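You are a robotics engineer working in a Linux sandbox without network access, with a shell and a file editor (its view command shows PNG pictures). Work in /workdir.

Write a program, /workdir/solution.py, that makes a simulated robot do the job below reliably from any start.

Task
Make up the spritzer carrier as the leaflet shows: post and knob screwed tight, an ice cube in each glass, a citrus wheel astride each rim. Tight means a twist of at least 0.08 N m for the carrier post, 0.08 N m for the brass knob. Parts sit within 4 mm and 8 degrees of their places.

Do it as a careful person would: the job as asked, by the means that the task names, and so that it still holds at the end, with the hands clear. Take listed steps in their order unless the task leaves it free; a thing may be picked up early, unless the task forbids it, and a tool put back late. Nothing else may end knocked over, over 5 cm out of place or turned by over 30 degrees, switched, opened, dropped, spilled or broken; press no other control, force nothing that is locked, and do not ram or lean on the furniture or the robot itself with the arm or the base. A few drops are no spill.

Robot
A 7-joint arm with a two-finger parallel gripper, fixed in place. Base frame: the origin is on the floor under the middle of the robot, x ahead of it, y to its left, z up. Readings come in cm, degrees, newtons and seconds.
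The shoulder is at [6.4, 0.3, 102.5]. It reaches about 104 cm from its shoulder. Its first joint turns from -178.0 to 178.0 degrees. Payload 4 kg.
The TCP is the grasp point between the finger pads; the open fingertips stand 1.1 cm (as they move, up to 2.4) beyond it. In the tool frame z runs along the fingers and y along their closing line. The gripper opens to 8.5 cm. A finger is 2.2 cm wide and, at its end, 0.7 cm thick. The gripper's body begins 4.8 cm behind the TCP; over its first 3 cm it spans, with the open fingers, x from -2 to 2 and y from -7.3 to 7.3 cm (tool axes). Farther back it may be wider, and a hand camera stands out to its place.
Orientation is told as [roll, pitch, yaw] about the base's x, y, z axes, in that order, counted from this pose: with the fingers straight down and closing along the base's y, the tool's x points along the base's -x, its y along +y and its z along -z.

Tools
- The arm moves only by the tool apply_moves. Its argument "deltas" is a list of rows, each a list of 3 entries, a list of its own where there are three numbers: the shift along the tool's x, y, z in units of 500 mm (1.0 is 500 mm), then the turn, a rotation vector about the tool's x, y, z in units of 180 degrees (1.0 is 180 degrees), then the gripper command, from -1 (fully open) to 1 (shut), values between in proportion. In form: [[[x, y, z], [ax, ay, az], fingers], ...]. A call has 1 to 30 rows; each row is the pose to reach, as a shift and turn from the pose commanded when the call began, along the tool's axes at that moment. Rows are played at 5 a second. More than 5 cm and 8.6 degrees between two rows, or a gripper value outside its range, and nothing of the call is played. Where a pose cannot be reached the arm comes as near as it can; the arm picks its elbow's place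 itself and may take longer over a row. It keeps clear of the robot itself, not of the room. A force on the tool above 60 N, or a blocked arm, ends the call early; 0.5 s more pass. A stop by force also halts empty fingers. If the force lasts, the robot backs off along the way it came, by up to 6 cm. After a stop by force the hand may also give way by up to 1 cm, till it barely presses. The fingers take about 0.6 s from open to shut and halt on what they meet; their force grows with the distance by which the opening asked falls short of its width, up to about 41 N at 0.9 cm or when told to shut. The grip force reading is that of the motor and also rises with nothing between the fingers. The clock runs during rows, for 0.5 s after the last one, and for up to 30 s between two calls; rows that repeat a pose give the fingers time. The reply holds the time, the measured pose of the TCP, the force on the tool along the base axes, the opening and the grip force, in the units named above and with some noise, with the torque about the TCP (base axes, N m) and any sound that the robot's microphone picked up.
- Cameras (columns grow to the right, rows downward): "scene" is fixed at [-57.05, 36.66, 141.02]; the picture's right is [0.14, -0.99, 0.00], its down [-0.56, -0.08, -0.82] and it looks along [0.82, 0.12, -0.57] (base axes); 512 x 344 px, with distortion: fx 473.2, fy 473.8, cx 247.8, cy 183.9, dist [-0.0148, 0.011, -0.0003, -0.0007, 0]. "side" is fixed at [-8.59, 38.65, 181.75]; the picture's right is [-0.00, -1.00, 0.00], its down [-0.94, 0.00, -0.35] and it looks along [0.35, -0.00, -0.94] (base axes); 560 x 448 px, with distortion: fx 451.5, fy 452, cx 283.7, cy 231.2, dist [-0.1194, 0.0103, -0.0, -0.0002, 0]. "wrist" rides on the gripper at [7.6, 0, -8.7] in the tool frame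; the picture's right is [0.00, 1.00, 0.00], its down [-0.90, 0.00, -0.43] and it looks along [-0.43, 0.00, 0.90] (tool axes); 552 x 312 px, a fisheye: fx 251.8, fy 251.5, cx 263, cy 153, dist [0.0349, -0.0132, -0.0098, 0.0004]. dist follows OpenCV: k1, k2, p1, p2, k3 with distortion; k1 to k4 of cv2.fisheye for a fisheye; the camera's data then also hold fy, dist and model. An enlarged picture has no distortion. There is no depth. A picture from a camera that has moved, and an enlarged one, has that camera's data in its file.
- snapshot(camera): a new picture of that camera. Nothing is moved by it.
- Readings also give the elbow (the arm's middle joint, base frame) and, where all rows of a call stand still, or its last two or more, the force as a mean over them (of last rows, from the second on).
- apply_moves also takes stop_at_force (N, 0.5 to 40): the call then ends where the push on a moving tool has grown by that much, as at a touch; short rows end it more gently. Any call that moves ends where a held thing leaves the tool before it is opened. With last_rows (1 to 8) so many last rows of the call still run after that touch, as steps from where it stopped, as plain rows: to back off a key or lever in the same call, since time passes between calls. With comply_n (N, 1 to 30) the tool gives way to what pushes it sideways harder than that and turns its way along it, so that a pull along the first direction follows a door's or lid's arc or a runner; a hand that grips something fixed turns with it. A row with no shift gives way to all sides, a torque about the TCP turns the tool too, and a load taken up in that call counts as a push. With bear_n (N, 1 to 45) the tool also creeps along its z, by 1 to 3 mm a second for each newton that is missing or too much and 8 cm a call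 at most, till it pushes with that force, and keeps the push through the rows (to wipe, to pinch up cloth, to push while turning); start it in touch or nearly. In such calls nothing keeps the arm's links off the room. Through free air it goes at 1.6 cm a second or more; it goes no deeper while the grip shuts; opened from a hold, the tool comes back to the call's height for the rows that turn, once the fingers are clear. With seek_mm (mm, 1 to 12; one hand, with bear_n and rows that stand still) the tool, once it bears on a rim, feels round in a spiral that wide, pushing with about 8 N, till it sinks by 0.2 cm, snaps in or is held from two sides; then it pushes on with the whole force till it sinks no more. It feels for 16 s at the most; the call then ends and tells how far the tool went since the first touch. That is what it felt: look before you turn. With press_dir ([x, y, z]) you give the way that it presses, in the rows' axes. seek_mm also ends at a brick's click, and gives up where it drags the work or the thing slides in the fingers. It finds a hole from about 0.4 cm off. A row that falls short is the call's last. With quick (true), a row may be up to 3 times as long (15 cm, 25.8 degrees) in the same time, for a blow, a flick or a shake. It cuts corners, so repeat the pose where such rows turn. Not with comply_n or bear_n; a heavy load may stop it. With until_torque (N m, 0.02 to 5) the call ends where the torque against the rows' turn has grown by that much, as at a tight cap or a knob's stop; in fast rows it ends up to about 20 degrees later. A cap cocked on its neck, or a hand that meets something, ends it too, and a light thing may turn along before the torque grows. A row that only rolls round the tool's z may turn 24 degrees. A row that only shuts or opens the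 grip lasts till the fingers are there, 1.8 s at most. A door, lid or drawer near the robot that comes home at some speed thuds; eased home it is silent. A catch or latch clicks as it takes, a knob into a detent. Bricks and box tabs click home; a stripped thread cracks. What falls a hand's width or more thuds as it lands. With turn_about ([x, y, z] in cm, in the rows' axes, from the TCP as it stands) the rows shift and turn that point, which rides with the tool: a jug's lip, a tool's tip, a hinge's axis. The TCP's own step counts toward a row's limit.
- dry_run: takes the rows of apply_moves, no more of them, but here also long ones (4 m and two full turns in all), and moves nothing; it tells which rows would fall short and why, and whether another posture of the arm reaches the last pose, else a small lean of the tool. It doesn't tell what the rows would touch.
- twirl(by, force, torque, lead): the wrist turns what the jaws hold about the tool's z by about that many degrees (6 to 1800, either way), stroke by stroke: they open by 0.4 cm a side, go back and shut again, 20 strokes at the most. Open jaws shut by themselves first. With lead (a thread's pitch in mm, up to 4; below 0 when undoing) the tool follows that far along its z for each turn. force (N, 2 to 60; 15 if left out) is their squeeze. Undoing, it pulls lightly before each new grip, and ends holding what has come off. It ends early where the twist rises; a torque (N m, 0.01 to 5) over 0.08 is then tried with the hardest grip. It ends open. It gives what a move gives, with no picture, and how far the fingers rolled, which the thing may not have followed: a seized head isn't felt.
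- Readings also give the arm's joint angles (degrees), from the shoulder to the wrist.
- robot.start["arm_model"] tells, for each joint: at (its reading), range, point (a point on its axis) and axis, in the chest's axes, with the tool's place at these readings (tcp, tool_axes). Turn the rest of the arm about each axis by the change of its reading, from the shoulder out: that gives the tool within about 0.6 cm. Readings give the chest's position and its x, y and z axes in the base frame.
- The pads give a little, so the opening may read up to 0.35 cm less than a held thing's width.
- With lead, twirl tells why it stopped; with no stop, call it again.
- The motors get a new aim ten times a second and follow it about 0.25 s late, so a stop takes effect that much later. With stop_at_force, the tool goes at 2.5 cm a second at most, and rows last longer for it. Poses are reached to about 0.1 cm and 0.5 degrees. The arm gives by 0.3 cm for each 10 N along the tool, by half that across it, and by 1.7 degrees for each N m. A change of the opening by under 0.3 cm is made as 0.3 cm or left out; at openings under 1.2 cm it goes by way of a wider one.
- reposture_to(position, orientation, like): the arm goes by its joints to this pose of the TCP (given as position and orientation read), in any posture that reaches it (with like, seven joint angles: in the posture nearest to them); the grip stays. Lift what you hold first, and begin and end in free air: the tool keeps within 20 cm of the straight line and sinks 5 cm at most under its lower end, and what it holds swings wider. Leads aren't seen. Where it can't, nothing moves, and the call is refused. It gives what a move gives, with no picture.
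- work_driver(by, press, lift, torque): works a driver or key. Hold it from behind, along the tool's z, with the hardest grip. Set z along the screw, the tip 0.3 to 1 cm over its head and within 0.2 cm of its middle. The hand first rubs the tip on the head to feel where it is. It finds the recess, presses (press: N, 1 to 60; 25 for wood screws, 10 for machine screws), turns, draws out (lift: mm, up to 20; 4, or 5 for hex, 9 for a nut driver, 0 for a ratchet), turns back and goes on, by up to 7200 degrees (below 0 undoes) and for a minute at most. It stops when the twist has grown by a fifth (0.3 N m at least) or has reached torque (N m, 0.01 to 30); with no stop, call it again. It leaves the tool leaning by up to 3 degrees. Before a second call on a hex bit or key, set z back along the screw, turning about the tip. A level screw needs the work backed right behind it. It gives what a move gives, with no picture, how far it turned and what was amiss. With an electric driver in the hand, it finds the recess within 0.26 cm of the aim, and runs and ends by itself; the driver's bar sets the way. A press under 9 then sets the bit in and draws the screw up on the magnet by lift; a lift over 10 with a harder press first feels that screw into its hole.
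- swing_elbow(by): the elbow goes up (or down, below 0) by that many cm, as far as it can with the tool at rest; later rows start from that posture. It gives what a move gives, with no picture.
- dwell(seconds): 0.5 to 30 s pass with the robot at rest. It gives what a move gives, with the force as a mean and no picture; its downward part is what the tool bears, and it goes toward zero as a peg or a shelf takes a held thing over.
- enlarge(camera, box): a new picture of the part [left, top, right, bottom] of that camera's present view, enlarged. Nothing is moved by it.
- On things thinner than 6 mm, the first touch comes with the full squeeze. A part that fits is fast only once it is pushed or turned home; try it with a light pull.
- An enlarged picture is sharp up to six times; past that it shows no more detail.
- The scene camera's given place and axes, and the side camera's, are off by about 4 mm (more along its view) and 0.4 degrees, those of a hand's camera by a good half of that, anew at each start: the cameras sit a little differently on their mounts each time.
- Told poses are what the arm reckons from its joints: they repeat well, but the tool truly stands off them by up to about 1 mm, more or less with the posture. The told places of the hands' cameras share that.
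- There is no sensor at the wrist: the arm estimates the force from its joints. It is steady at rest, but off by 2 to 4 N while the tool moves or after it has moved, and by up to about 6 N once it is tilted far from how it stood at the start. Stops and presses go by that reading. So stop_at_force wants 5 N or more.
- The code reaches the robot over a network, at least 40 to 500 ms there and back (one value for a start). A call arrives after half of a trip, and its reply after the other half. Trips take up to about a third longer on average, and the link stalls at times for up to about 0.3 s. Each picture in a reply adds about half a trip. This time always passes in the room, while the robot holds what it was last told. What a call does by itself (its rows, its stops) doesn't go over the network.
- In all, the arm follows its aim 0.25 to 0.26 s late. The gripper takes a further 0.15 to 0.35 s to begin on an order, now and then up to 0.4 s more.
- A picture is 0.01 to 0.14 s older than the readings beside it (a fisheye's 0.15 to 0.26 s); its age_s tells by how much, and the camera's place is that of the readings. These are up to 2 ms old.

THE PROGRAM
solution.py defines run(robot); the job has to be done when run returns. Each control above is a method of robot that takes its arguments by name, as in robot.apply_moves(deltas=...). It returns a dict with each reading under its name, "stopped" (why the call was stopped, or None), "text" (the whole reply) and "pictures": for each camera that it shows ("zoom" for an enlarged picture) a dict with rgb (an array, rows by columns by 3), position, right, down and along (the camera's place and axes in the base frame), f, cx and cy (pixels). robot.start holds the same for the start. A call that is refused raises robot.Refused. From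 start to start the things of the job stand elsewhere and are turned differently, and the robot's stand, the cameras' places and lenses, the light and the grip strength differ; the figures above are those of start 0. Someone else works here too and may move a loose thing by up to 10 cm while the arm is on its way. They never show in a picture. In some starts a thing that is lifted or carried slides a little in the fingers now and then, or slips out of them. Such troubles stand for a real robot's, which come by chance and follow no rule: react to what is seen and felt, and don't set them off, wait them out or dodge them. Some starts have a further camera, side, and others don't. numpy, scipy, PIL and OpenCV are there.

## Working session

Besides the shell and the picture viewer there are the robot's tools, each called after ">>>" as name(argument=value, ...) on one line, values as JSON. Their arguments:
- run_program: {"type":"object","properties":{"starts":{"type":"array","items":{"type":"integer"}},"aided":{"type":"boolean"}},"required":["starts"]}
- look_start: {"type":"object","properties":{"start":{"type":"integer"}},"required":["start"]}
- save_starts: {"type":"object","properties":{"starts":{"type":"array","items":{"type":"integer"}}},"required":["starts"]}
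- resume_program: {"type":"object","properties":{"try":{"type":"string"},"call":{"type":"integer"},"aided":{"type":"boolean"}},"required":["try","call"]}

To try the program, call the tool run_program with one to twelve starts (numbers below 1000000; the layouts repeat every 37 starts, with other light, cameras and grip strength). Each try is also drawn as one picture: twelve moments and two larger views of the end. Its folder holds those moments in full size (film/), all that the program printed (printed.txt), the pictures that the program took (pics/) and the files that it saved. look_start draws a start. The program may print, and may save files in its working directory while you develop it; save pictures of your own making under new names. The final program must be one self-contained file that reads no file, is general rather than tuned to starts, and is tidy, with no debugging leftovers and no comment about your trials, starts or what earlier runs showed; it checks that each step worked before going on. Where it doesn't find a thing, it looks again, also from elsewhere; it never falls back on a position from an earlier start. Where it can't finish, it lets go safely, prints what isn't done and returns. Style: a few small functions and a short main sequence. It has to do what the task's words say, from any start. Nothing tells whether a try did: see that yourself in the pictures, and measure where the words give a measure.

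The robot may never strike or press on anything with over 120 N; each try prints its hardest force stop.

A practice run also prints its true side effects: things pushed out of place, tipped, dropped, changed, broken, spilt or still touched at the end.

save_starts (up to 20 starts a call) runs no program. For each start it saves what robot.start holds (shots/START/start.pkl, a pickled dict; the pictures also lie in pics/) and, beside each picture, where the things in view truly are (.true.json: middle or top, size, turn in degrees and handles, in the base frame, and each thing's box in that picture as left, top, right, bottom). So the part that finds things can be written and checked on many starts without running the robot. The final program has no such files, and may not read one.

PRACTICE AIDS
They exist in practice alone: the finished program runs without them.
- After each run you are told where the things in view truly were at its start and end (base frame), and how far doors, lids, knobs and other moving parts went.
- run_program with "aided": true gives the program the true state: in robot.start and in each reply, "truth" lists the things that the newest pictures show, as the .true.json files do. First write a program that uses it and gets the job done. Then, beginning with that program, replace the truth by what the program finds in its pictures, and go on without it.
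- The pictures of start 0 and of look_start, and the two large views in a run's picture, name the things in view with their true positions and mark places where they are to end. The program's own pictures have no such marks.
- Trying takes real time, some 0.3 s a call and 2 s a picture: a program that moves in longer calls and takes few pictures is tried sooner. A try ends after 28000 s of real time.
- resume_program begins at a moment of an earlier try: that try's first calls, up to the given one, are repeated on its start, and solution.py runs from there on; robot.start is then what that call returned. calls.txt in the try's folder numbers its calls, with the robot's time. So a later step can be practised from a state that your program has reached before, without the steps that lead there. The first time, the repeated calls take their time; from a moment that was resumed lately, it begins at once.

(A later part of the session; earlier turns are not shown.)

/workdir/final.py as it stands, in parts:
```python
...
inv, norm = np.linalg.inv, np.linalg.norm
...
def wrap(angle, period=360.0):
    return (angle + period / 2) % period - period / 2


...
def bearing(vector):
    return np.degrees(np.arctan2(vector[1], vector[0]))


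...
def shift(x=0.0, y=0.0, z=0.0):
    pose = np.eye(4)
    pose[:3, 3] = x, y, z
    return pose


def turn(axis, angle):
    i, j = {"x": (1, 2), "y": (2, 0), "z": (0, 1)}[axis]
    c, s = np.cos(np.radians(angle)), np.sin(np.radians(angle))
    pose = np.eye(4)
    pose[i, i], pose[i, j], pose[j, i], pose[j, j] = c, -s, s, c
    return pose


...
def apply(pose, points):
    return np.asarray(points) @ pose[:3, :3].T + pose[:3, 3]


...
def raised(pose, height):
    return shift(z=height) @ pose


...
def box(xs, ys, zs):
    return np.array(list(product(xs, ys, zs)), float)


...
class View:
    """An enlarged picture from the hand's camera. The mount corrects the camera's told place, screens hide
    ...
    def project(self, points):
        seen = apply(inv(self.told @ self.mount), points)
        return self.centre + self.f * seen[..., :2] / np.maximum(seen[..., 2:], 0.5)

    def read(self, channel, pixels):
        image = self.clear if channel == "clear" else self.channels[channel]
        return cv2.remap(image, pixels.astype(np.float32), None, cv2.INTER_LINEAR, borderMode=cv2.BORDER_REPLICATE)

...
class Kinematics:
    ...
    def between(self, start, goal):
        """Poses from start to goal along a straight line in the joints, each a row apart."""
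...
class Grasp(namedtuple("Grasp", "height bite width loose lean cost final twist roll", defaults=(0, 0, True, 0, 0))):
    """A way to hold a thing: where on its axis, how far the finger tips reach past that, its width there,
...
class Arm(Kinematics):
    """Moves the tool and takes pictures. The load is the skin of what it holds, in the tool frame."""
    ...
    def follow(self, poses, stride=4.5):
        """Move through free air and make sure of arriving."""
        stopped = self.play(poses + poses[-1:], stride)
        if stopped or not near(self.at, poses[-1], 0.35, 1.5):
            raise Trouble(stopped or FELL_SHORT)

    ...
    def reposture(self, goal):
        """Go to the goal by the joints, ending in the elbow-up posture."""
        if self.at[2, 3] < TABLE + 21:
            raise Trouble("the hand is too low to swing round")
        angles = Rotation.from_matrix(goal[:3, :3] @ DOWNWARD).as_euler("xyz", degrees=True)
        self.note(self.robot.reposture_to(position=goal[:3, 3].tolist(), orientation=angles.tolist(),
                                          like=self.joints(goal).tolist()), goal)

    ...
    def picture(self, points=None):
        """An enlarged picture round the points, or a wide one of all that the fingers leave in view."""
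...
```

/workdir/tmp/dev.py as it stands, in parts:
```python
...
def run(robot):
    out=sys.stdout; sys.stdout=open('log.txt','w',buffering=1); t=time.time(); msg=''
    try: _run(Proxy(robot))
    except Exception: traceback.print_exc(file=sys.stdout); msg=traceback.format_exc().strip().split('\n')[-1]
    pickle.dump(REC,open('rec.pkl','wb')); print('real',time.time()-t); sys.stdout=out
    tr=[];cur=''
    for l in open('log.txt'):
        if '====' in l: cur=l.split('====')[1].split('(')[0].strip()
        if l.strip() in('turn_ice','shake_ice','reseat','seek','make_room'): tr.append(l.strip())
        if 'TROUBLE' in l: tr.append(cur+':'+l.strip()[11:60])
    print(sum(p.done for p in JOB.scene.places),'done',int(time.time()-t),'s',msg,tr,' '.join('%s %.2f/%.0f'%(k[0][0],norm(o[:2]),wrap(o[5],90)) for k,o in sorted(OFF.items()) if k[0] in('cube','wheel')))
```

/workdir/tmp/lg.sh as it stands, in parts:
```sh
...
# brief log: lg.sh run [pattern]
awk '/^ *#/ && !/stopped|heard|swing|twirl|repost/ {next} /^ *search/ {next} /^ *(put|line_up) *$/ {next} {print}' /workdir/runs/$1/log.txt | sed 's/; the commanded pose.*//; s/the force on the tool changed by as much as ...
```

```bash
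cd /workdir && for r in 044_start61 047_start66 047_start67; do echo == $r; cat runs/$r/printed.txt | cut -c1-400; grep -nE "close_on cube|CHAOS|TROUBLE|gap 2\.[0-9]+ " runs/$r/log.txt | sed 's/; the commanded pose.*//' | awk '/close_on cube/{n=3} /CHAOS|TROUBLE/{print;next} n>0{print; n--}' | cut -c1-170 | tail -22; done; tail -22 tmp/x4.py | cut -c1-220; tail -15 tmp/x5.py | cut -c1-220
```

```text
== 044_start61
14 done 451 s  ['cube:close_on the thing has slipped from the fingers'] c 0.21/0 c 0.07/1 c 0.10/-0 c 0.09/-0 w 0.11/-0 w 0.08/0 w 0.09/0 w 0.06/0
245: close_on cube (54.36 22.30 74.50|67.7 t0.0) cost 1.4 (2.35, 0.45, 2.8, 4.2, 0, 0.0, True, 0)
252:  #170 apply_m 5  t 650.8 r296 [54.32, 22.19, 78.78] F [-1.3, 1.7, -0.1] gap 2.77 1.1 q17,47,-11,86,12,47,34 
253: #171 apply_m 7  t 652.9 r297 [54.35, 22.2, 83.04] F [-0.2, 2.7, -1.0] gap 2.77 1.2 q17,43,-12,85,11,52,35 
272: close_on cube (51.63 16.98 74.50|60.6 t0.0) cost 0.3 (2.35, 0.45, 2.8, 4.2, 0, 0.0, True, 0)
279:  #187 apply_m 5  t 689.4 r313 [51.7, 16.99, 78.77] F [-0.4, -0.3, -1.2] gap 2.77 1.8 q3,45,-26,96,26,44,108 
280: #188 apply_m 7  t 691.5 r314 [51.67, 16.93, 83.03] F [-1.8, 0.8, 0.0] gap 2.77 1.4 q2,41,-28,94,24,49,109 
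300: close_on cube (49.03 25.03 74.50|64.5 t0.0) cost 0.3 (2.35, 0.45, 2.8, 4.2, 0, 0.0, True, 0)
307:  #205 apply_m 5  t 726.9 r329 [49.12, 24.91, 78.83] F [-0.2, 0.1, 1.1] gap 2.77 1.7 q23,44,-10,94,11,42,26 
308: #206 apply_m 7  t 729.0 r330 [49.1, 24.98, 83.07] F [-1.5, 0.8, -1.0] gap 2.77 0.4 q22,39,-11,92,10,48,26 
328: close_on cube (46.31 19.69 74.50|57.0 t0.0) cost 0.3 (2.35, 0.45, 2.8, 4.2, 0, 0.0, True, 0)
335:  #223 apply_m 5  t 764.8 r346 [46.33, 19.58, 78.75] F [0.3, 2.2, 1.7] gap 2.66 0.0 q30,39,7,105,-7,36,38 ['stopped in row 5: the held thing left the tool
336:  TROUBLE in close_on the thing has slipped from the fingers
339: #224 apply_m 7  t 766.9 r347 [46.33, 19.57, 87.78] F [1.1, 0.9, 0.7] gap 2.66 0.0 q31,29,8,100,-5,50,36 
380: close_on cube (46.35 19.66 74.50|56.8 t0.0) cost 0.3 (2.35, 0.45, 2.8, 4.2, 0, 0.0, True, 0)
387:  #255 apply_m 5  t 821.3 r371 [46.32, 19.53, 78.75] F [-0.4, 0.1, 0.1] gap 2.66 0.5 q23,39,-3,105,3,35,28 
388: #256 apply_m 7  t 823.4 r372 [46.33, 19.51, 82.99] F [0.7, 1.7, -0.5] gap 2.66 0.6 q23,34,-4,103,3,41,28 
== 047_start66
9 done 780 s  ['cube:line_up the thing has slipped from the fingers', 'shake_ice', 'turn_ice', 'cube:line_up the thing has slipped from the fingers', 'cube:close_on the thing has slipped from the fingers', 'cube:close_on the cube is not in the fingers', 'shake_ice', 'cube:close_on the thing has slipped from the fingers', 'cube:close_on the cube is not in the fingers', 'cube:close_on the cube is no
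584:  TROUBLE in close_on the cube is not in the fingers
629: close_on cube (44.09 13.86 74.50|39.2 t0.0) cost 0.3 (2.35, 0.45, 2.8, 4.2, 0, 0.0, True, 0)
636:  #415 apply_m 5  t 1155.0 r543 [44.07, 13.84, 78.73] F [-0.1, 1.5, 1.5] gap 2.61 0.5 q34,36,21,114,-23,33,42 
637: #416 apply_m 7  t 1157.2 r546 [44.0, 13.86, 82.97] F [0.6, 0.3, 0.0] gap 2.61 0.6 q38,31,25,112,-20,39,40 
686: close_on cube (43.63 23.56 74.00|46.5 t0.0) cost 0.6 (2.35, 0.45, 2.8, 4.2, 0, 0.0, True, 0)
693:  #450 apply_m 5  t 1231.8 r593 [43.71, 23.53, 78.25] F [-0.6, 0.8, 2.9] gap 2.55 0.1 q34,39,3,106,-4,34,108 ['stopped in row 5: the held thing left the tool
695:  TROUBLE in close_on the thing has slipped from the fingers
740: close_on cube (43.71 23.63 74.00|135.2 t0.0) cost 0.6 (2.35, 0.45, 2.8, 4.2, 0, 0.0, True, 0)
749:  #486 apply_m 5  t 1305.0 r633 [43.64, 23.42, 78.27] F [-0.6, 1.7, 1.3] gap 2.55 0.0 q45,40,21,106,-22,37,-55 
751:  TROUBLE in close_on the cube is not in the fingers
796: close_on cube (43.61 23.55 74.00|-45.0 t0.0) cost 0.6 (2.35, 0.45, 2.8, 4.2, 0, 0.0, True, 0)
805:  #522 apply_m 5  t 1377.2 r674 [43.41, 23.39, 78.24] F [-0.3, 0.7, 0.3] gap 2.61 0.1 q46,40,21,107,-23,36,-54 
807:  TROUBLE in close_on the cube is not in the fingers
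852: close_on cube (43.49 23.38 74.00|-44.0 t0.0) cost 0.6 (2.35, 0.45, 2.8, 4.2, 0, 0.0, True, 0)
859:  #556 apply_m 5  t 1442.3 r712 [43.64, 23.4, 78.23] F [0.3, -0.6, 1.4] gap 2.55 0.1 q34,39,4,106,-4,34,109 
861:  TROUBLE in close_on the cube is not in the fingers
906: close_on cube (43.61 23.53 74.00|136.0 t0.0) cost 0.6 (2.35, 0.45, 2.8, 4.2, 0, 0.0, True, 0)
913:  #590 apply_m 5  t 1507.7 r747 [43.62, 23.61, 78.25] F [-0.1, 1.0, 1.2] gap 2.64 0.1 q34,39,4,106,-4,34,109 
915:  TROUBLE in close_on the cube is not in the fingers
960: close_on cube (43.67 23.59 74.00|135.8 t0.0) cost 0.6 (2.35, 0.45, 2.8, 4.2, 0, 0.0, True, 0)
967:  #624 apply_m 5  t 1572.6 r778 [43.74, 23.62, 78.26] F [-2.1, 1.4, 2.7] gap 2.61 0.0 q34,39,4,106,-4,34,108 
969:  TROUBLE in close_on the cube is not in the fingers
== 047_start67
14 done 857 s  ['make_room', 'post:close_on something is in the way of the glass', 'cube:line_up the thing has slipped from the fingers', 'cube:close_on the thing has slipped from the fingers', 'cube:line_up the thing has slipped from the fingers', 'shake_ice', 'turn_ice', 'lime wheel:line_up the thing has slipped from the fingers', 'lemon wheel:line_up the thing has slipped from the fingers', 'ma
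458:  #299 apply_m 5  t 825.4 r372 [56.04, 23.33, 78.74] F [1.0, 1.1, 1.6] gap 2.61 0.9 q27,45,4,89,-5,40,10 
459: #300 apply_m 7  t 827.4 r373 [56.03, 23.34, 83.0] F [0.2, 2.1, -0.1] gap 2.61 0.7 q27,42,4,87,-5,45,10 
478: close_on cube (50.68 21.36 74.50|19.0 t0.0) cost 0.7 (2.35, 0.45, 2.8, 4.2, 0, 0.0, True, 0)
485:  #316 apply_m 5  t 859.2 r390 [50.68, 21.29, 78.79] F [1.0, 3.2, 1.0] gap 2.73 3.2 q20,43,-8,95,8,42,76 
486: #317 apply_m 7  t 861.2 r391 [50.71, 21.37, 83.04] F [0.2, 1.8, -1.4] gap 2.73 2.7 q20,39,-8,93,6,47,78 
506: close_on cube (48.51 26.91 74.50|15.8 t0.0) cost 0.3 (2.35, 0.45, 2.8, 4.2, 0, 0.0, True, 0)
513:  #334 apply_m 5  t 893.6 r408 [48.53, 26.91, 78.72] F [1.4, 2.1, -0.2] gap 2.73 3.3 q32,43,1,93,-1,42,-15 
514: #335 apply_m 7  t 895.6 r409 [48.53, 26.89, 83.01] F [1.6, 2.1, -0.7] gap 2.73 2.8 q32,39,1,92,0,48,-15 
518:   CHAOS drop cube [  46.1    40.85  100.14]
521:   TROUBLE in line_up the thing has slipped from the fingers
589: close_on cube (54.07 29.08 74.50|22.9 t0.0) cost 0.3 (2.35, 0.45, 2.8, 4.2, 0, 0.0, True, 0)
596:  #386 apply_m 5  t 976.9 r454 [54.08, 29.12, 78.76] F [0.8, 0.8, 0.4] gap 2.73 3.1 q36,49,9,80,-8,50,-1 
597: #387 apply_m 7  t 978.9 r455 [54.13, 29.18, 82.98] F [0.6, 1.6, -1.8] gap 2.73 3.1 q36,46,9,78,-7,55,-1 
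662: close_on cube (52.83 41.82 74.00|62.9 t0.0) cost 0.3 (2.35, 0.45, 2.8, 4.2, 0, 0.0, True, 0)
669:  #432 apply_m 5  t 1075.7 r509 [52.91, 41.89, 78.28] F [0.0, 2.1, 1.0] gap 2.67 4.5 q38,58,-8,61,8,60,106 
670: #433 apply_m 7  t 1077.7 r510 [52.91, 41.88, 82.55] F [0.7, 2.2, 0.1] gap 2.67 4.7 q38,55,-7,59,7,65,106 
701:   CHAOS drop wheel [ 60.6   41.29  90.71]
704:   TROUBLE in line_up the thing has slipped from the fingers
847:   CHAOS drop wheel [  57.54   39.77  101.59]
850:   TROUBLE in line_up the thing has slipped from the fingers
927:  TROUBLE in make_room the lemon wheel is out of reach
976:  TROUBLE in make_room the lemon wheel is out of reach
                goal=shift(*(home+off))@hand(yaw)@turn('x',tx)@turn('y',ty)@shift(*hand_in_cube[:3,3])
                if c['centre'][2]<80: a.move(raised(a.aim,3),.75); a.move(raised(a.aim,13))
                else: a.move(raised(a.aim,2),.75)
                a.follow([goal,goal],3); held=(a.at@inv(hand_in_cube)); t_rel=difference(hand(bearing(a.at[:,0])),a.at)[3:5]
                a.grip(rel)
            except Trouble as e:
                print('trouble',e,file=out); a.grip(4.2); held=None
                if c and c['centre'][2]<80: c=None; continue
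            c=min(things('cube'),key=lambda x:norm(np.array(x['centre'])-home),default=None)
            if held is not None and c:
                d=(np.array(c['centre'])-held[:3,3])*[1,1,0]@hand(yaw)[:3,:3]
                res[k].append((d[0],d[1],wrap(c['yaw']-yaw,90),c['centre'][2],f,*t_pick,*t_rel)); print(k,' '.join('%.2f'%v for v in res[k][-1]),file=out)
            if c and c['centre'][2]>80 and abs(wrap(c['tilt'],90))>4: c=None
            if n%5==0 and k==CONDS[0]:
                g=min(things('glass'),key=lambda x:norm(np.array(x['centre'])-gc)); home[:2]=g['centre'][:2]
        if time.time()-t0>TMAX or (c is None and not cubes): break
    pickle.dump(res,open('res.pkl','wb'))
    for k in CONDS:
        r=np.array(res[k]); m=np.median(r[:,:3],axis=0); e=np.c_[norm(r[:,:2]-m[:2],axis=1),abs(r[:,2]-m[2])]
        print(k,len(r),'med',np.round(m,2),' '.join('%.0f/%.0f'%(10*x,y) for x,y in e if x>0.2 or y>5))
GL=np.array([23.5,45.1]); SIDE=90; N=40; TMAX=1200
CONDS=[(5.25,3.0,0.9,0),(5.7,4.2,0.9,0),(4.85,3.0,0.5,0)]
        nonlocal cube
        v=job.look_at_held(); T=LAST['truth']; g=arm.at@job.in_hand
        c=min([t for t in T if 'cube' in t['name']],key=lambda t:norm(t['centre']-g[:3,3])); gl=min([t for t in T if 'glass' in t['name']],key=lambda t:norm(t['centre']-g[:3,3]))
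        p,q=fit(OUTLINES['cube'],[v],g@cube,(.5,.5,0,0,0,8),0.8); cube=inv(g)@p
        tr=np.r_[(np.array(c['centre'])-gl['centre'])[:2],0]@g[:3,:3]
        print('STATE',tag,'true',tr[:2],c['yaw'],'seen',cube[:2,3],'%.0f q%.2f'%(bearing(p[:,0]),q)); return tr
    tr=state(0)
    for A,tilts in ((1.5,(8,10,11,12,13,14)),(0.7,(11,12,13,14,15,16)),(2.5,(4,6,8,9,10,11))):
      for tilt in tilts:
        for rep in range(2):
            g=arm.at@job.in_hand; d=bearing(-g[:3,:3]@tr) if norm(tr)>.05 else 0
            tilted=pivot@turn('z',d)@turn('y',tilt)@turn('z',-d)@inv(pivot)@base
            up=straight(base,tilted,4)
            arm.play([base@nudge(difference(base,tilted)*k) for k in (.4,.75,.95,1,1)]+[shift(*A*heading(d))@tilted,tilted]+[base@nudge(difference(base,tilted)*k) for k in (.8,.4,0,0)])
            new=state((A,tilt)); print('STATE   moved %.2f'%norm(new-tr)); tr=new
```

```bash
cd /workdir && cat > solution.py <<'E'
import numpy as np
def run(robot):
    def grip(g,n=5):
        r=robot.apply_moves(deltas=[[[0,0,0],[0,0,0],1-2*g/8.5]]*n); return r
    def size():
        r=robot.enlarge(camera='wrist',box=[204,100,322,218]); T=[t for t in r['truth'] if 'cube' in t['name']]
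        t=min(T,key=lambda t:np.hypot(t['centre'][0]-49.4,t['centre'][1]-17)); return t['size'],t['centre'],t['yaw']
    print(size())
    for g in (2.9,2.8,2.75,2.7,2.65,2.6,2.55,2.5,2.45,2.4,2.35,2.3,2.25,2.2,2.1,2.0):
        o=[]
        for k in range(3):
            r=grip(g); o.append('%.2f/%.1f%s'%(r['finger_gap'],r['grasp_force'],'!' if r['stopped'] else '')); grip(4.2)
        print(g,*o,size())
        if '!' in ''.join(o): break
E
```

```text
(no output)
```

>>> resume_program(try="061_start145", call=218, aided=true)

```text
start 145: the program ran to its end; ended at 767 s after 43 calls; force stops 0; side effects: sp ice broken; picture: runs/062_start145/film.png
truly, at the start (base frame, cm): spritzer carrier middle [44.8, 41.4, 76.0], turned -48.0 degrees; spritzer glass middle [32.1, 56.2, 78.2], turned -119.0 degrees; berry ice cube middle [49.4, 16.9, 75.9], turned -61.0 degrees; lime wheel middle [63.2, 32.8, 76.9], turned 28.0 degrees; spritzer glass middle [7.0, 58.7, 78.2], turned 65.0 degrees; berry ice cube middle [52.9, 12.0, 75.9], turned -57.0 degrees; lemon wheel middle [65.6, 28.2, 76.9], turned 28.0 degrees; spritzer glass middle [18.0, 72.9, 78.2], turned 143.0 degrees; berry ice cube middle [54.3, 20.3, 75.9], turned -53.0 degrees; lime wheel middle [68.1, 23.6, 76.9], turned 28.0 degrees; spritzer glass middle [26.1, 30.3, 78.2], turned -57.0 degrees; berry ice cube middle [57.8, 15.4, 75.9], turned -49.0 degrees; lemon wheel middle [70.5, 19.0, 76.9], turned 28.0 degrees; carrier post middle [20.6, 54.6, 75.4], turned 129.0 degrees; brass knob middle [18.1, 42.2, 75.6], turned 42.0 degrees
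truly, at the end (base frame, cm): spritzer carrier middle [44.7, 41.5, 76.0], turned -59.0 degrees; spritzer glass middle [52.1, 39.7, 79.4], turned -3.0 degrees; berry ice cube middle [49.4, 16.9, 75.9], turned -61.0 degrees; lime wheel middle [63.2, 32.8, 76.9], turned 28.0 degrees; spritzer glass middle [46.5, 49.0, 79.4], turned -179.0 degrees; berry ice cube middle [46.6, 48.9, 77.5], turned 32.0 degrees; lemon wheel middle [65.6, 28.2, 76.9], turned 28.0 degrees; spritzer glass middle [42.7, 34.0, 79.4], turned 130.0 degrees; berry ice cube middle [54.3, 20.3, 75.9], turned -53.0 degrees; lime wheel middle [68.1, 23.6, 76.9], turned 28.0 degrees; spritzer glass middle [37.4, 43.4, 79.4], turned 64.0 degrees; berry ice cube middle [57.8, 15.4, 75.9], turned -49.0 degrees; lemon wheel middle [70.5, 19.0, 76.9], turned 28.0 degrees; carrier post middle [44.7, 41.5, 83.6], turned 108.0 degrees; brass knob middle [44.7, 41.5, 91.0], turned 162.0 degrees; ice dish middle [53.6, 16.1, 74.6], turned -55.0 degrees
([2.8, 2.8, 2.8], [49.4, 16.9, 75.9], -61.0)
2.9 2.89/0.0 2.89/0.2 2.89/0.1 ([2.8, 2.8, 2.8], [49.4, 16.9, 75.9], -61.0)
2.8 2.81/0.3 2.81/0.0 2.81/0.0 ([2.8, 2.8, 2.8], [49.4, 16.9, 75.9], -61.0)
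2.75 2.81/0.0 2.81/0.1 2.81/0.1 ([2.8, 2.8, 2.8], [49.4, 16.9, 75.9], -61.0)
2.7 2.76/1.6 2.76/0.7 2.81/0.9 ([2.8, 2.8, 2.8], [49.4, 16.9, 75.9], -61.0)
2.65 2.73/2.2 2.73/3.4 2.73/1.4 ([2.8, 2.8, 2.8], [49.4, 16.9, 75.9], -61.0)
2.6 2.65/0.0! 2.65/0.0 2.65/0.0 ([2.8, 2.8, 2.8], [49.4, 16.9, 75.9], -61.0)
```

```bash
cd /workdir && cat > tmp/g1.py <<'E'

def run(robot):
    arm=Arm(robot); cubes=[t for t in robot.start['truth'] if 'cube' in t['name']]; first=True
    for t,(path,bite) in zip(cubes,CONDS):
        c=np.array(t['centre']); az=bearing(c-arm.shoulder); yaw=az+wrap(t['yaw']-az,90)
        tool=shift(*c[:2],74.5)@turn('z',yaw)@Grasp(2.8-bite,bite,2.8,4.2).tool
        up=raised(tool,22)
        if first: arm.reposture(up); first=False
        arm.gap=4.2; arm.follow(arm.between(arm.aim,up)); arm.follow([raised(tool,5)]); arm.follow([tool],1.0); o=[]
        for k in range(N):
            try:
                for g in path: arm.grip(g)
                o.append('%.2f/%.0f'%(arm.reply['finger_gap'],arm.reply['grasp_force']))
                if arm.reply['grasp_force']<0.6: o.append('weak'); 
            except Trouble: o.append('BROKE'); arm.grip(4.2); break
            arm.grip(4.2)
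        print(path,bite,len(o),*o[:3],'..',*o[-4:])
        arm.follow([up])
N=20
CONDS=[((2.45,),.45),((2.6,),.45),((3.0,2.45),.45),((3.0,2.6),.45)]
E
cat final.py tmp/g1.py > solution.py
```

```text
(no output)
```

>>> run_program(starts=[145,115], aided=true)

```text
start 145: the program ran to its end; ended at 95 s after 47 calls; force stops 0; side effects: sp ice broken; sp ice broken; sp ice broken; picture: runs/063_start145/film.png
truly, at the start (base frame, cm): spritzer carrier middle [44.8, 41.4, 76.0], turned -48.0 degrees; spritzer glass middle [32.1, 56.2, 78.2], turned -119.0 degrees; berry ice cube middle [49.4, 16.9, 75.9], turned -61.0 degrees; lime wheel middle [63.2, 32.8, 76.9], turned 28.0 degrees; spritzer glass middle [7.0, 58.7, 78.2], turned 65.0 degrees; berry ice cube middle [52.9, 12.0, 75.9], turned -57.0 degrees; lemon wheel middle [65.6, 28.2, 76.9], turned 28.0 degrees; spritzer glass middle [18.0, 72.9, 78.2], turned 143.0 degrees; berry ice cube middle [54.3, 20.3, 75.9], turned -53.0 degrees; lime wheel middle [68.1, 23.6, 76.9], turned 28.0 degrees; spritzer glass middle [26.1, 30.3, 78.2], turned -57.0 degrees; berry ice cube middle [57.8, 15.4, 75.9], turned -49.0 degrees; lemon wheel middle [70.5, 19.0, 76.9], turned 28.0 degrees; carrier post middle [20.6, 54.6, 75.4], turned 129.0 degrees; brass knob middle [18.1, 42.2, 75.6], turned 42.0 degrees
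truly, at the end (base frame, cm): spritzer carrier middle [44.8, 41.4, 76.0], turned -48.0 degrees; spritzer glass middle [32.1, 56.2, 78.2], turned -119.0 degrees; berry ice cube middle [49.4, 16.8, 75.9], turned -61.0 degrees; lime wheel middle [63.2, 32.8, 76.9], turned 28.0 degrees; spritzer glass middle [7.0, 58.7, 78.2], turned 65.0 degrees; berry ice cube middle [52.9, 11.9, 75.9], turned -57.0 degrees; lemon wheel middle [65.6, 28.2, 76.9], turned 28.0 degrees; spritzer glass middle [18.0, 72.9, 78.2], turned 143.0 degrees; berry ice cube middle [54.4, 20.3, 75.9], turned -53.0 degrees; lime wheel middle [68.1, 23.6, 76.9], turned 28.0 degrees; spritzer glass middle [26.1, 30.3, 78.2], turned -57.0 degrees; berry ice cube middle [57.9, 15.3, 75.9], turned -49.0 degrees; lemon wheel middle [70.5, 19.0, 76.9], turned 28.0 degrees; carrier post middle [20.6, 54.6, 75.4], turned 129.0 degrees; brass knob middle [18.1, 42.2, 75.6], turned 42.0 degrees; ice dish middle [53.6, 16.1, 74.6], turned -55.0 degrees
(2.45,) 0.45 8 2.60/10 2.55/5 2.55/4 .. 2.55/4 2.55/7 2.52/7 BROKE
(2.6,) 0.45 1 BROKE .. BROKE
(3.0, 2.45) 0.45 2 2.65/8 BROKE .. 2.65/8 BROKE
(3.0, 2.6) 0.45 2 2.68/4 BROKE .. 2.68/4 BROKE

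start 115: the program ran to its end; ended at 165 s after 71 calls; force stops 0; side effects: sp ice broken; sp ice broken; sp ice broken; picture: runs/063_start115/film.png
truly, at the start (base frame, cm): spritzer carrier middle [44.5, 37.1, 76.0], turned -76.0 degrees; spritzer glass middle [18.2, 38.9, 78.2], turned -149.0 degrees; berry ice cube middle [50.6, 8.5, 75.9], turned -63.0 degrees; lime wheel middle [61.3, 19.8, 76.9], turned 56.0 degrees; spritzer glass middle [21.6, 28.0, 78.2], turned 118.0 degrees; berry ice cube middle [53.8, 3.5, 75.9], turned -59.0 degrees; lemon wheel middle [65.6, 16.9, 76.9], turned 56.0 degrees; spritzer glass middle [14.1, 48.8, 78.2], turned -38.0 degrees; berry ice cube middle [55.6, 11.8, 75.9], turned -55.0 degrees; lime wheel middle [70.0, 14.0, 76.9], turned 56.0 degrees; spritzer glass middle [26.8, 51.8, 78.2], turned -44.0 degrees; berry ice cube middle [58.9, 6.8, 75.9], turned -51.0 degrees; lemon wheel middle [74.3, 11.2, 76.9], turned 56.0 degrees; carrier post middle [31.7, 22.1, 75.4], turned 146.0 degrees; brass knob middle [44.4, 69.6, 75.6], turned 14.0 degrees
truly, at the end (base frame, cm): spritzer carrier middle [44.5, 37.1, 76.0], turned -76.0 degrees; spritzer glass middle [18.2, 38.9, 78.2], turned -149.0 degrees; berry ice cube middle [50.6, 8.5, 75.9], turned -63.0 degrees; lime wheel middle [61.3, 19.8, 76.9], turned 56.0 degrees; spritzer glass middle [21.6, 28.0, 78.2], turned 118.0 degrees; berry ice cube middle [53.8, 3.5, 75.9], turned -59.0 degrees; lemon wheel middle [65.6, 16.9, 76.9], turned 56.0 degrees; spritzer glass middle [14.1, 48.8, 78.2], turned -38.0 degrees; berry ice cube middle [55.6, 11.8, 75.9], turned -55.0 degrees; lime wheel middle [70.0, 14.0, 76.9], turned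 56.0 degrees; spritzer glass middle [26.8, 51.8, 78.2], turned -44.0 degrees; berry ice cube middle [58.9, 6.8, 75.9], turned -51.0 degrees; lemon wheel middle [74.3, 11.2, 76.9], turned 56.0 degrees; carrier post middle [31.7, 22.1, 75.4], turned 146.0 degrees; brass knob middle [44.4, 69.6, 75.6], turned 14.0 degrees; ice dish middle [54.7, 7.6, 74.6], turned -57.0 degrees
(2.45,) 0.45 20 2.65/6 2.65/7 2.65/9 .. 2.60/4 2.60/5 2.60/4 2.60/4
(2.6,) 0.45 1 BROKE .. BROKE
(3.0, 2.45) 0.45 3 2.65/6 2.65/8 BROKE .. 2.65/6 2.65/8 BROKE
(3.0, 2.6) 0.45 1 BROKE .. BROKE
```

```bash
cd /workdir && ls runs/062_start145/pics; python3 - <<'E'
import cv2,glob,numpy as np
F=sorted(glob.glob('/workdir/runs/062_start145/pics/*zoom*.png')); print(F)
ims=[cv2.resize(cv2.imread(f),(380,380)) for f in F]
while len(ims)%4: ims.append(0*ims[0])
cv2.imwrite('/workdir/tmp/a.png',np.vstack([np.hstack(ims[i:i+4]) for i in range(0,len(ims),4)]))
E
```

```text
256_zoom.json
256_zoom.png
264_zoom.json
264_zoom.png
271_zoom.json
271_zoom.png
278_zoom.json
278_zoom.png
286_zoom.json
286_zoom.png
293_zoom.json
293_zoom.png
300_zoom.json
300_zoom.png
['/workdir/runs/062_start145/pics/256_zoom.png', '/workdir/runs/062_start145/pics/264_zoom.png', '/workdir/runs/062_start145/pics/271_zoom.png', '/workdir/runs/062_start145/pics/278_zoom.png', '/workdir/runs/062_start145/pics/286_zoom.png', '/workdir/runs/062_start145/pics/293_zoom.png', '/workdir/runs/062_start145/pics/300_zoom.png']
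```

View /workdir/tmp/a.png

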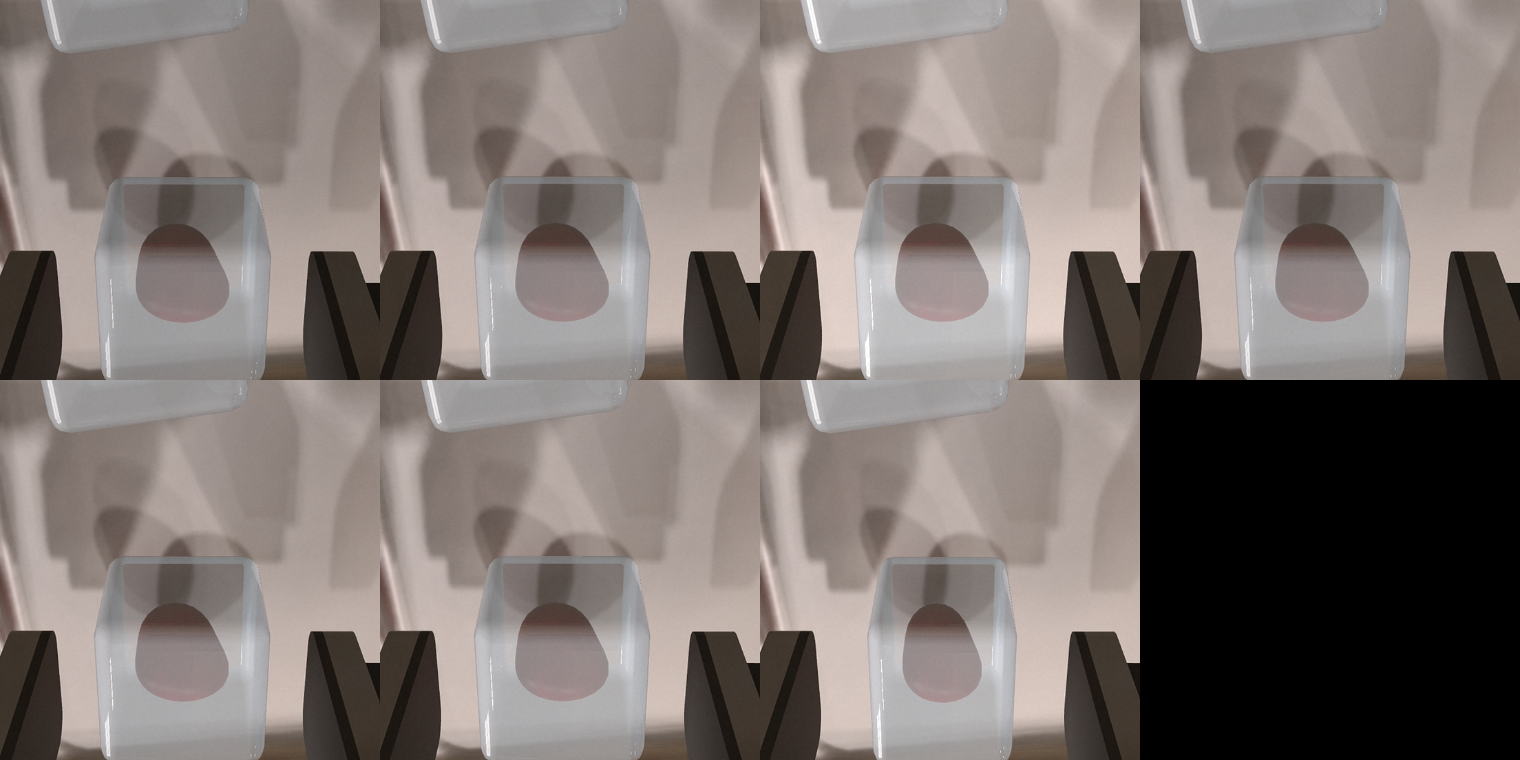

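```bash
cd /workdir && cat > tmp/g1.py <<'E'

def berry(arm,c):
    p=arm.picture(c+box((-1.6,1.6),(-1.6,1.6),(-1,1))); v=View(p,(0,0),np.eye(4),[]); px=v.project(c)
    L=np.log(cv2.GaussianBlur(p['rgb'].astype(np.float32),(0,0),2)+4); b=L[...,0]-2*L[...,1]+L[...,2]
    dist=apply(inv(v.told),c)[2]; s=p['f']/dist; Y,X=np.indices(b.shape); R=np.hypot(X-px[0],Y-px[1])/s
    lo,hi=np.median(b[(R>1.1)&(R<1.3)]),np.median(b[R<.4]); m=(b>(lo+hi)/2)&(R<1.3)
    lab,n=ndimage.label(m); m=ndimage.binary_fill_holes(lab==np.bincount(lab[m]).argmax())
    return X[m].std()/s
def run(robot):
    arm=Arm(robot); cubes=[t for t in robot.start['truth'] if 'cube' in t['name']]; first=True
    for t,conds in zip(cubes,CONDS):
      for (path,bite),q in zip(conds,(0,90)):
        c=np.array(t['centre']); az=bearing(c-arm.shoulder); yaw=az+wrap(t['yaw']-az+45,90)-45+q
        tool=shift(*c[:2],74.5)@turn('z',yaw)@Grasp(2.8-bite,bite,2.8,4.2).tool
        up=raised(tool,22 if first else 8)
        if first: arm.reposture(up); first=False
        arm.gap=4.2; arm.follow(arm.between(arm.aim,up)); arm.follow([raised(tool,3)]); arm.follow([tool],1.0); o=[]; b0=berry(arm,c); w=2.8
        for k in range(N):
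            try:
                for g in path: arm.grip(w+g)
                f='%.0f'%arm.reply['grasp_force']
            except Trouble: f='X'
            arm.grip(4.2); w2=2.8*berry(arm,c)/b0; o.append(f+('' if w2>w-.05 else '(%.2f)'%w2))
            if w2<w-.05: w=w2
            if w<2.45: break
        print(path,bite,*o)
        arm.follow([raised(tool,8)])
N=10
CONDS=[[((d,),b) for b in bs] for d,bs in ((-.1,(.45,1.2)),(-.2,(1.2,.45)),(-.35,(.45,1.2)),(-.5,(1.2,.45)))]
E
cat final.py tmp/g1.py > solution.py
```

```text
(no output)
```

>>> run_program(starts=[145,115,113], aided=true)

```text
start 145: the program ran to its end; ended at 254 s after 164 calls; force stops 0; side effects: sp ice broken; sp ice broken; sp ice broken; picture: runs/064_start145/film.png
truly, at the start (base frame, cm): spritzer carrier middle [44.8, 41.4, 76.0], turned -48.0 degrees; spritzer glass middle [32.1, 56.2, 78.2], turned -119.0 degrees; berry ice cube middle [49.4, 16.9, 75.9], turned -61.0 degrees; lime wheel middle [63.2, 32.8, 76.9], turned 28.0 degrees; spritzer glass middle [7.0, 58.7, 78.2], turned 65.0 degrees; berry ice cube middle [52.9, 12.0, 75.9], turned -57.0 degrees; lemon wheel middle [65.6, 28.2, 76.9], turned 28.0 degrees; spritzer glass middle [18.0, 72.9, 78.2], turned 143.0 degrees; berry ice cube middle [54.3, 20.3, 75.9], turned -53.0 degrees; lime wheel middle [68.1, 23.6, 76.9], turned 28.0 degrees; spritzer glass middle [26.1, 30.3, 78.2], turned -57.0 degrees; berry ice cube middle [57.8, 15.4, 75.9], turned -49.0 degrees; lemon wheel middle [70.5, 19.0, 76.9], turned 28.0 degrees; carrier post middle [20.6, 54.6, 75.4], turned 129.0 degrees; brass knob middle [18.1, 42.2, 75.6], turned 42.0 degrees
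truly, at the end (base frame, cm): spritzer carrier middle [44.8, 41.4, 76.0], turned -48.0 degrees; spritzer glass middle [32.1, 56.2, 78.2], turned -119.0 degrees; berry ice cube middle [49.4, 16.8, 75.9], turned -61.0 degrees; lime wheel middle [63.2, 32.8, 76.9], turned 28.0 degrees; spritzer glass middle [7.0, 58.7, 78.2], turned 65.0 degrees; berry ice cube middle [53.0, 11.8, 75.9], turned -57.0 degrees; lemon wheel middle [65.6, 28.2, 76.9], turned 28.0 degrees; spritzer glass middle [18.0, 72.9, 78.2], turned 143.0 degrees; berry ice cube middle [54.3, 20.2, 75.9], turned -53.0 degrees; lime wheel middle [68.1, 23.6, 76.9], turned 28.0 degrees; spritzer glass middle [26.1, 30.3, 78.2], turned -57.0 degrees; berry ice cube middle [57.8, 15.3, 75.9], turned -49.0 degrees; lemon wheel middle [70.5, 19.0, 76.9], turned 28.0 degrees; carrier post middle [20.6, 54.6, 75.4], turned 129.0 degrees; brass knob middle [18.1, 42.2, 75.6], turned 42.0 degrees; ice dish middle [53.6, 16.1, 74.6], turned -55.0 degrees
(-0.1,) 0.45 1 2 1 1 2 2 2 2 1 1
(-0.1,) 1.2 2 1 1 2 1 1 3 1 1 2
(-0.2,) 1.2 X(2.33)
(-0.2,) 0.45 7 X(2.36)
(-0.35,) 0.45 8 8 X(2.42)
(-0.35,) 1.2 X(2.24)
(-0.5,) 1.2 14(2.70) 15 10(2.50) 13(2.41)
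(-0.5,) 0.45 14 12(2.75) 11(2.67) 16 16 14(2.62) 17 16 14 14

start 115: the program ran to its end; ended at 481 s after 263 calls; force stops 0; side effects: sp ice broken; sp ice broken; picture: runs/064_start115/film.png
truly, at the start (base frame, cm): spritzer carrier middle [44.5, 37.1, 76.0], turned -76.0 degrees; spritzer glass middle [18.2, 38.9, 78.2], turned -149.0 degrees; berry ice cube middle [50.6, 8.5, 75.9], turned -63.0 degrees; lime wheel middle [61.3, 19.8, 76.9], turned 56.0 degrees; spritzer glass middle [21.6, 28.0, 78.2], turned 118.0 degrees; berry ice cube middle [53.8, 3.5, 75.9], turned -59.0 degrees; lemon wheel middle [65.6, 16.9, 76.9], turned 56.0 degrees; spritzer glass middle [14.1, 48.8, 78.2], turned -38.0 degrees; berry ice cube middle [55.6, 11.8, 75.9], turned -55.0 degrees; lime wheel middle [70.0, 14.0, 76.9], turned 56.0 degrees; spritzer glass middle [26.8, 51.8, 78.2], turned -44.0 degrees; berry ice cube middle [58.9, 6.8, 75.9], turned -51.0 degrees; lemon wheel middle [74.3, 11.2, 76.9], turned 56.0 degrees; carrier post middle [31.7, 22.1, 75.4], turned 146.0 degrees; brass knob middle [44.4, 69.6, 75.6], turned 14.0 degrees
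truly, at the end (base frame, cm): spritzer carrier middle [44.5, 37.1, 76.0], turned -76.0 degrees; spritzer glass middle [18.2, 38.9, 78.2], turned -149.0 degrees; berry ice cube middle [50.6, 8.5, 75.9], turned -63.0 degrees; lime wheel middle [61.3, 19.8, 76.9], turned 56.0 degrees; spritzer glass middle [21.6, 28.0, 78.2], turned 118.0 degrees; berry ice cube middle [53.8, 3.5, 75.9], turned -59.0 degrees; lemon wheel middle [65.6, 16.9, 76.9], turned 56.0 degrees; spritzer glass middle [14.1, 48.8, 78.2], turned -38.0 degrees; berry ice cube middle [55.6, 11.9, 75.9], turned -55.0 degrees; lime wheel middle [70.0, 14.0, 76.9], turned 56.0 degrees; spritzer glass middle [26.8, 51.8, 78.2], turned -44.0 degrees; berry ice cube middle [58.9, 6.8, 75.9], turned -51.0 degrees; lemon wheel middle [74.3, 11.2, 76.9], turned 56.0 degrees; carrier post middle [31.7, 22.1, 75.4], turned 146.0 degrees; brass knob middle [44.4, 69.6, 75.6], turned 14.0 degrees; ice dish middle [54.7, 7.6, 74.6], turned -57.0 degrees
(-0.1,) 0.45 2 2 1 2 1 1 2 2 1 2
(-0.1,) 1.2 1 1 2 2 1 2 1 1 2 1
(-0.2,) 1.2 6 3 3 4 X(2.49) X(2.22)
(-0.2,) 0.45 3 3 4 4 X(2.48) 4 4 X(2.26)
(-0.35,) 0.45 6 8 10 6 8 10 6 8 10 6
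(-0.35,) 1.2 8 X(2.45) 10 6 8 10 6 8 9 9
(-0.5,) 1.2 12 12 12 12 12 12 12 12 12 12
(-0.5,) 0.45 12 12 11 12 12 12 12 12 12 12

start 113: the program ran to its end; ended at 406 s after 281 calls; force stops 0; side effects: none; picture: runs/064_start113/film.png
truly, at the start (base frame, cm): spritzer carrier middle [42.7, 36.3, 76.0], turned -43.0 degrees; spritzer glass middle [16.7, 45.8, 78.2], turned -53.0 degrees; berry ice cube middle [45.7, 11.4, 75.9], turned -43.0 degrees; lime wheel middle [54.6, 25.0, 76.9], turned 48.0 degrees; spritzer glass middle [18.2, 68.0, 78.2], turned 40.0 degrees; berry ice cube middle [50.5, 7.8, 75.9], turned -39.0 degrees; lemon wheel middle [58.5, 21.5, 76.9], turned 48.0 degrees; spritzer glass middle [26.9, 60.2, 78.2], turned -33.0 degrees; berry ice cube middle [49.3, 16.2, 75.9], turned -35.0 degrees; lime wheel middle [62.4, 18.1, 76.9], turned 48.0 degrees; spritzer glass middle [11.8, 39.4, 78.2], turned 48.0 degrees; berry ice cube middle [54.1, 12.6, 75.9], turned -31.0 degrees; lemon wheel middle [66.3, 14.6, 76.9], turned 48.0 degrees; carrier post middle [18.1, 34.4, 75.2], turned 156.0 degrees; brass knob middle [9.0, 57.4, 75.6], turned -120.0 degrees; ice dish middle [49.9, 12.0, 74.6], turned -37.0 degrees
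truly, at the end (base frame, cm): spritzer carrier middle [42.7, 36.3, 76.0], turned -43.0 degrees; spritzer glass middle [16.7, 45.8, 78.2], turned -53.0 degrees; berry ice cube middle [45.7, 11.4, 75.9], turned -43.0 degrees; lime wheel middle [54.6, 25.0, 76.9], turned 48.0 degrees; spritzer glass middle [18.2, 68.0, 78.2], turned 40.0 degrees; berry ice cube middle [50.4, 7.8, 75.9], turned -39.0 degrees; lemon wheel middle [58.5, 21.5, 76.9], turned 48.0 degrees; spritzer glass middle [26.9, 60.2, 78.2], turned -33.0 degrees; berry ice cube middle [49.3, 16.2, 75.9], turned -35.0 degrees; lime wheel middle [62.4, 18.1, 76.9], turned 48.0 degrees; spritzer glass middle [11.8, 39.4, 78.2], turned 48.0 degrees; berry ice cube middle [54.1, 12.6, 75.9], turned -31.0 degrees; lemon wheel middle [66.3, 14.6, 76.9], turned 48.0 degrees; carrier post middle [18.1, 34.4, 75.2], turned 156.0 degrees; brass knob middle [9.0, 57.4, 75.6], turned -120.0 degrees; ice dish middle [49.9, 12.0, 74.6], turned -37.0 degrees
(-0.1,) 0.45 1 1 1 1 1 1 1 2 1 1
(-0.1,) 1.2 1 1 1 2 1 1 1 2 1 1
(-0.2,) 1.2 3 2 2 2 2 2 3 2 2 2
(-0.2,) 0.45 2 2 2 2 2 2 2 2 1 3
(-0.35,) 0.45 5 5 4 4 4 4 5 5 4 5
(-0.35,) 1.2 4 4 4 5 5 4 5 4 5 5
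(-0.5,) 1.2 6 7 7 7 7 7 7 7 7 7
(-0.5,) 0.45 7 7 7 8 7 7 7 6 8 7
```

```bash
cd /workdir && for r in runs/04[347]_* runs/05[069]_* runs/061_*; do echo -n "${r:5} "; python3 - $r <<'E'
import sys,re,numpy as np
L=open(sys.argv[1]+'/log.txt').read(); G=np.array([(float(a),float(b)) for a,b in re.findall(r'gap (\S+) (\S+) q',L)])
def m(lo,hi,f0,f1):
    s=G[(G[:,0]>lo)&(G[:,0]<hi)&(G[:,1]>=f0)&(G[:,1]<f1)]; return '%.2f/%.1f'%tuple(np.median(s,axis=0)) if len(s) else '-'
print('glass',m(5.5,6,10,99),'wheel',m(.5,1,10,99),'open',m(8.3,9,0,1),m(7.4,7.8,0,1),m(4.1,4.3,0,1),m(2.9,3.2,0,1),'ice',m(2.55,2.8,1,12))
E
done | sort -t/ -k2 -n
```

```text
044_start61 glass 5.81/19.8 wheel 0.81/19.8 open 8.51/0.1 7.62/0.1 4.14/0.1 3.03/0.1 ice 2.77/1.3
050_start92 glass 5.76/20.9 wheel 0.79/20.9 open 8.52/0.0 7.63/0.1 4.22/0.1 3.05/0.1 ice 2.69/4.4
056_start134 glass 5.76/21.8 wheel - open 8.51/0.1 7.65/0.1 - - ice -
059_start113 glass 5.77/23.8 wheel 0.81/23.8 open 8.51/0.1 7.62/0.1 4.22/0.1 3.03/0.1 ice 2.66/4.5
047_start66 glass 5.76/24.9 wheel - open 8.52/0.1 7.65/0.0 4.20/0.1 3.00/0.0 ice 2.73/2.5
050_start86 glass 5.80/25.7 wheel 0.81/25.8 open 8.51/0.1 7.64/0.1 4.21/0.1 3.04/0.1 ice 2.69/4.5
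061_start139 glass 5.77/25.8 wheel 0.81/25.9 open 8.53/0.1 7.63/0.0 4.18/0.1 2.99/0.1 ice 2.64/6.0
061_start143 glass 5.76/26.7 wheel 0.79/26.8 open 8.53/0.0 7.62/0.1 4.21/0.0 3.02/0.1 ice 2.65/4.9
047_start67 glass 5.77/27.9 wheel 0.81/27.7 open 8.53/0.0 7.60/0.1 4.21/0.1 2.99/0.1 ice 2.73/3.1
056_start136 glass 5.78/28.7 wheel 0.79/28.9 open 8.52/0.0 7.63/0.1 4.20/0.1 3.04/0.0 ice 2.68/5.1
044_start63 glass 5.76/29.6 wheel 0.79/29.7 open 8.51/0.0 7.59/0.1 4.22/0.1 2.99/0.1 ice 2.73/1.9
050_start84 glass 5.75/29.6 wheel 0.80/29.7 open 8.53/0.1 7.64/0.0 4.24/0.0 3.02/0.1 ice 2.65/5.8
061_start138 glass 5.76/29.6 wheel - open 8.52/0.1 7.63/0.1 - - ice -
050_start90 glass 5.72/29.7 wheel 0.80/29.8 open 8.53/0.1 7.65/0.1 4.20/0.0 3.04/0.0 ice 2.68/5.2
044_start54 glass 5.72/30.6 wheel 0.80/30.9 open 8.51/0.1 7.64/0.1 4.22/0.1 3.02/0.1 ice 2.72/2.3
056_start132 glass 5.80/30.6 wheel 0.80/30.8 open 8.53/0.0 7.64/0.1 4.20/0.1 3.00/0.1 ice 2.65/5.9
061_start144 glass 5.81/31.6 wheel 0.82/31.8 open 8.50/0.0 7.64/0.1 4.19/0.0 3.04/0.0 ice 2.69/5.0
056_start112 glass 5.80/31.7 wheel 0.80/31.7 open 8.53/0.0 7.64/0.0 4.24/0.1 3.04/0.1 ice 2.69/5.4
043_start87 glass 5.77/31.8 wheel 0.82/31.8 open 8.50/0.1 7.64/0.1 4.25/0.1 3.02/0.1 ice 2.73/2.3
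061_start147 glass 5.71/31.8 wheel 0.79/31.6 open 8.52/0.1 7.63/0.0 4.22/0.0 3.04/0.1 ice 2.66/6.7
043_start85 glass 5.77/32.6 wheel 0.81/32.8 open 8.53/0.1 7.63/0.1 4.21/0.1 3.04/0.1 ice 2.75/1.6
056_start131 glass 5.76/32.7 wheel 0.79/32.8 open 8.51/0.0 7.63/0.0 4.22/0.1 2.99/0.1 ice 2.64/6.0
059_start118 glass 5.73/32.7 wheel 0.80/32.8 open 8.51/0.1 7.65/0.1 4.21/0.1 3.01/0.0 ice 2.64/6.0
061_start146 glass 5.73/32.8 wheel 0.80/32.6 open 8.51/0.1 7.65/0.1 4.24/0.0 3.01/0.1 ice 2.64/6.2
056_start130 glass 5.77/34.6 wheel 0.81/34.8 open 8.53/0.1 7.59/0.0 4.22/0.0 2.99/0.1 ice 2.65/6.5
050_start88 glass 5.72/35.6 wheel 0.79/35.8 open 8.51/0.1 7.63/0.0 4.18/0.0 3.04/0.1 ice 2.67/5.5
059_start117 glass 5.81/35.7 wheel 0.80/35.8 open 8.51/0.1 7.64/0.1 4.24/0.1 3.00/0.1 ice 2.62/7.1
050_start89 glass 5.73/36.6 wheel 0.80/36.9 open 8.53/0.0 7.64/0.0 4.24/0.1 3.00/0.0 ice 2.65/6.1
059_start114 glass 5.77/37.8 wheel 0.80/37.7 open 8.50/0.0 7.63/0.1 4.23/0.1 2.99/0.1 ice 2.62/7.8
044_start59 glass 5.77/39.7 wheel 0.81/39.8 open 8.51/0.1 7.58/0.1 4.20/0.1 3.00/0.0 ice 2.74/1.8
059_start111 glass 5.77/39.7 wheel 0.82/39.8 open 8.50/0.0 7.60/0.0 4.25/0.1 3.00/0.0 ice 2.65/6.1
059_start116 glass 5.81/41.5 wheel 0.80/41.8 open 8.50/0.1 7.63/0.1 4.21/0.1 3.01/0.1 ice 2.62/6.8
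061_start142 glass 5.74/42.5 wheel 0.80/42.8 open 8.51/0.0 7.64/0.1 4.26/0.1 3.00/0.0 ice 2.62/6.5
061_start145 glass 5.72/43.2 wheel - open 8.53/0.0 7.64/0.0 4.21/0.1 2.96/0.0 ice 2.60/9.5
059_start115 glass 5.75/43.4 wheel 0.81/43.8 open 8.51/0.0 7.62/0.1 4.21/0.1 2.99/0.1 ice 2.65/7.5
059_start120 glass 5.75/43.4 wheel 0.80/43.7 open 8.53/0.0 7.65/0.1 4.22/0.1 3.00/0.1 ice 2.65/6.7
```

```bash
cd /workdir && python3 - <<'E'
s=open('tmp/g1.py').read()
s=s[:s.index('N=10')]+'''N=16
CONDS=[[((-.07,),.45),((-.1,),.45)],[((-.1,),.45),((-.13,),.45)],[((-.13,),.45),((-.16,),.45)],[((-.08,-.38),.45),((-.08,-.38),.45)]]
'''
s=s.replace("f='%.0f'%arm.reply['grasp_force']","f='%.0f'%arm.reply['grasp_force']; gs.append((arm.reply['finger_gap'],arm.reply['grasp_force']))").replace("o=[]; b0","o=[]; gs=[]; b0").replace("print(path,bite,*o)","print(path,len(o),np.round(np.median(gs,axis=0),2) if gs else '',*['%d:%s'%(i,x) for i,x in enumerate(o) if not x.isdigit()])")
open('tmp/g1.py','w').write(s)
E
cat final.py tmp/g1.py > solution.py
```

```text
(no output)
```

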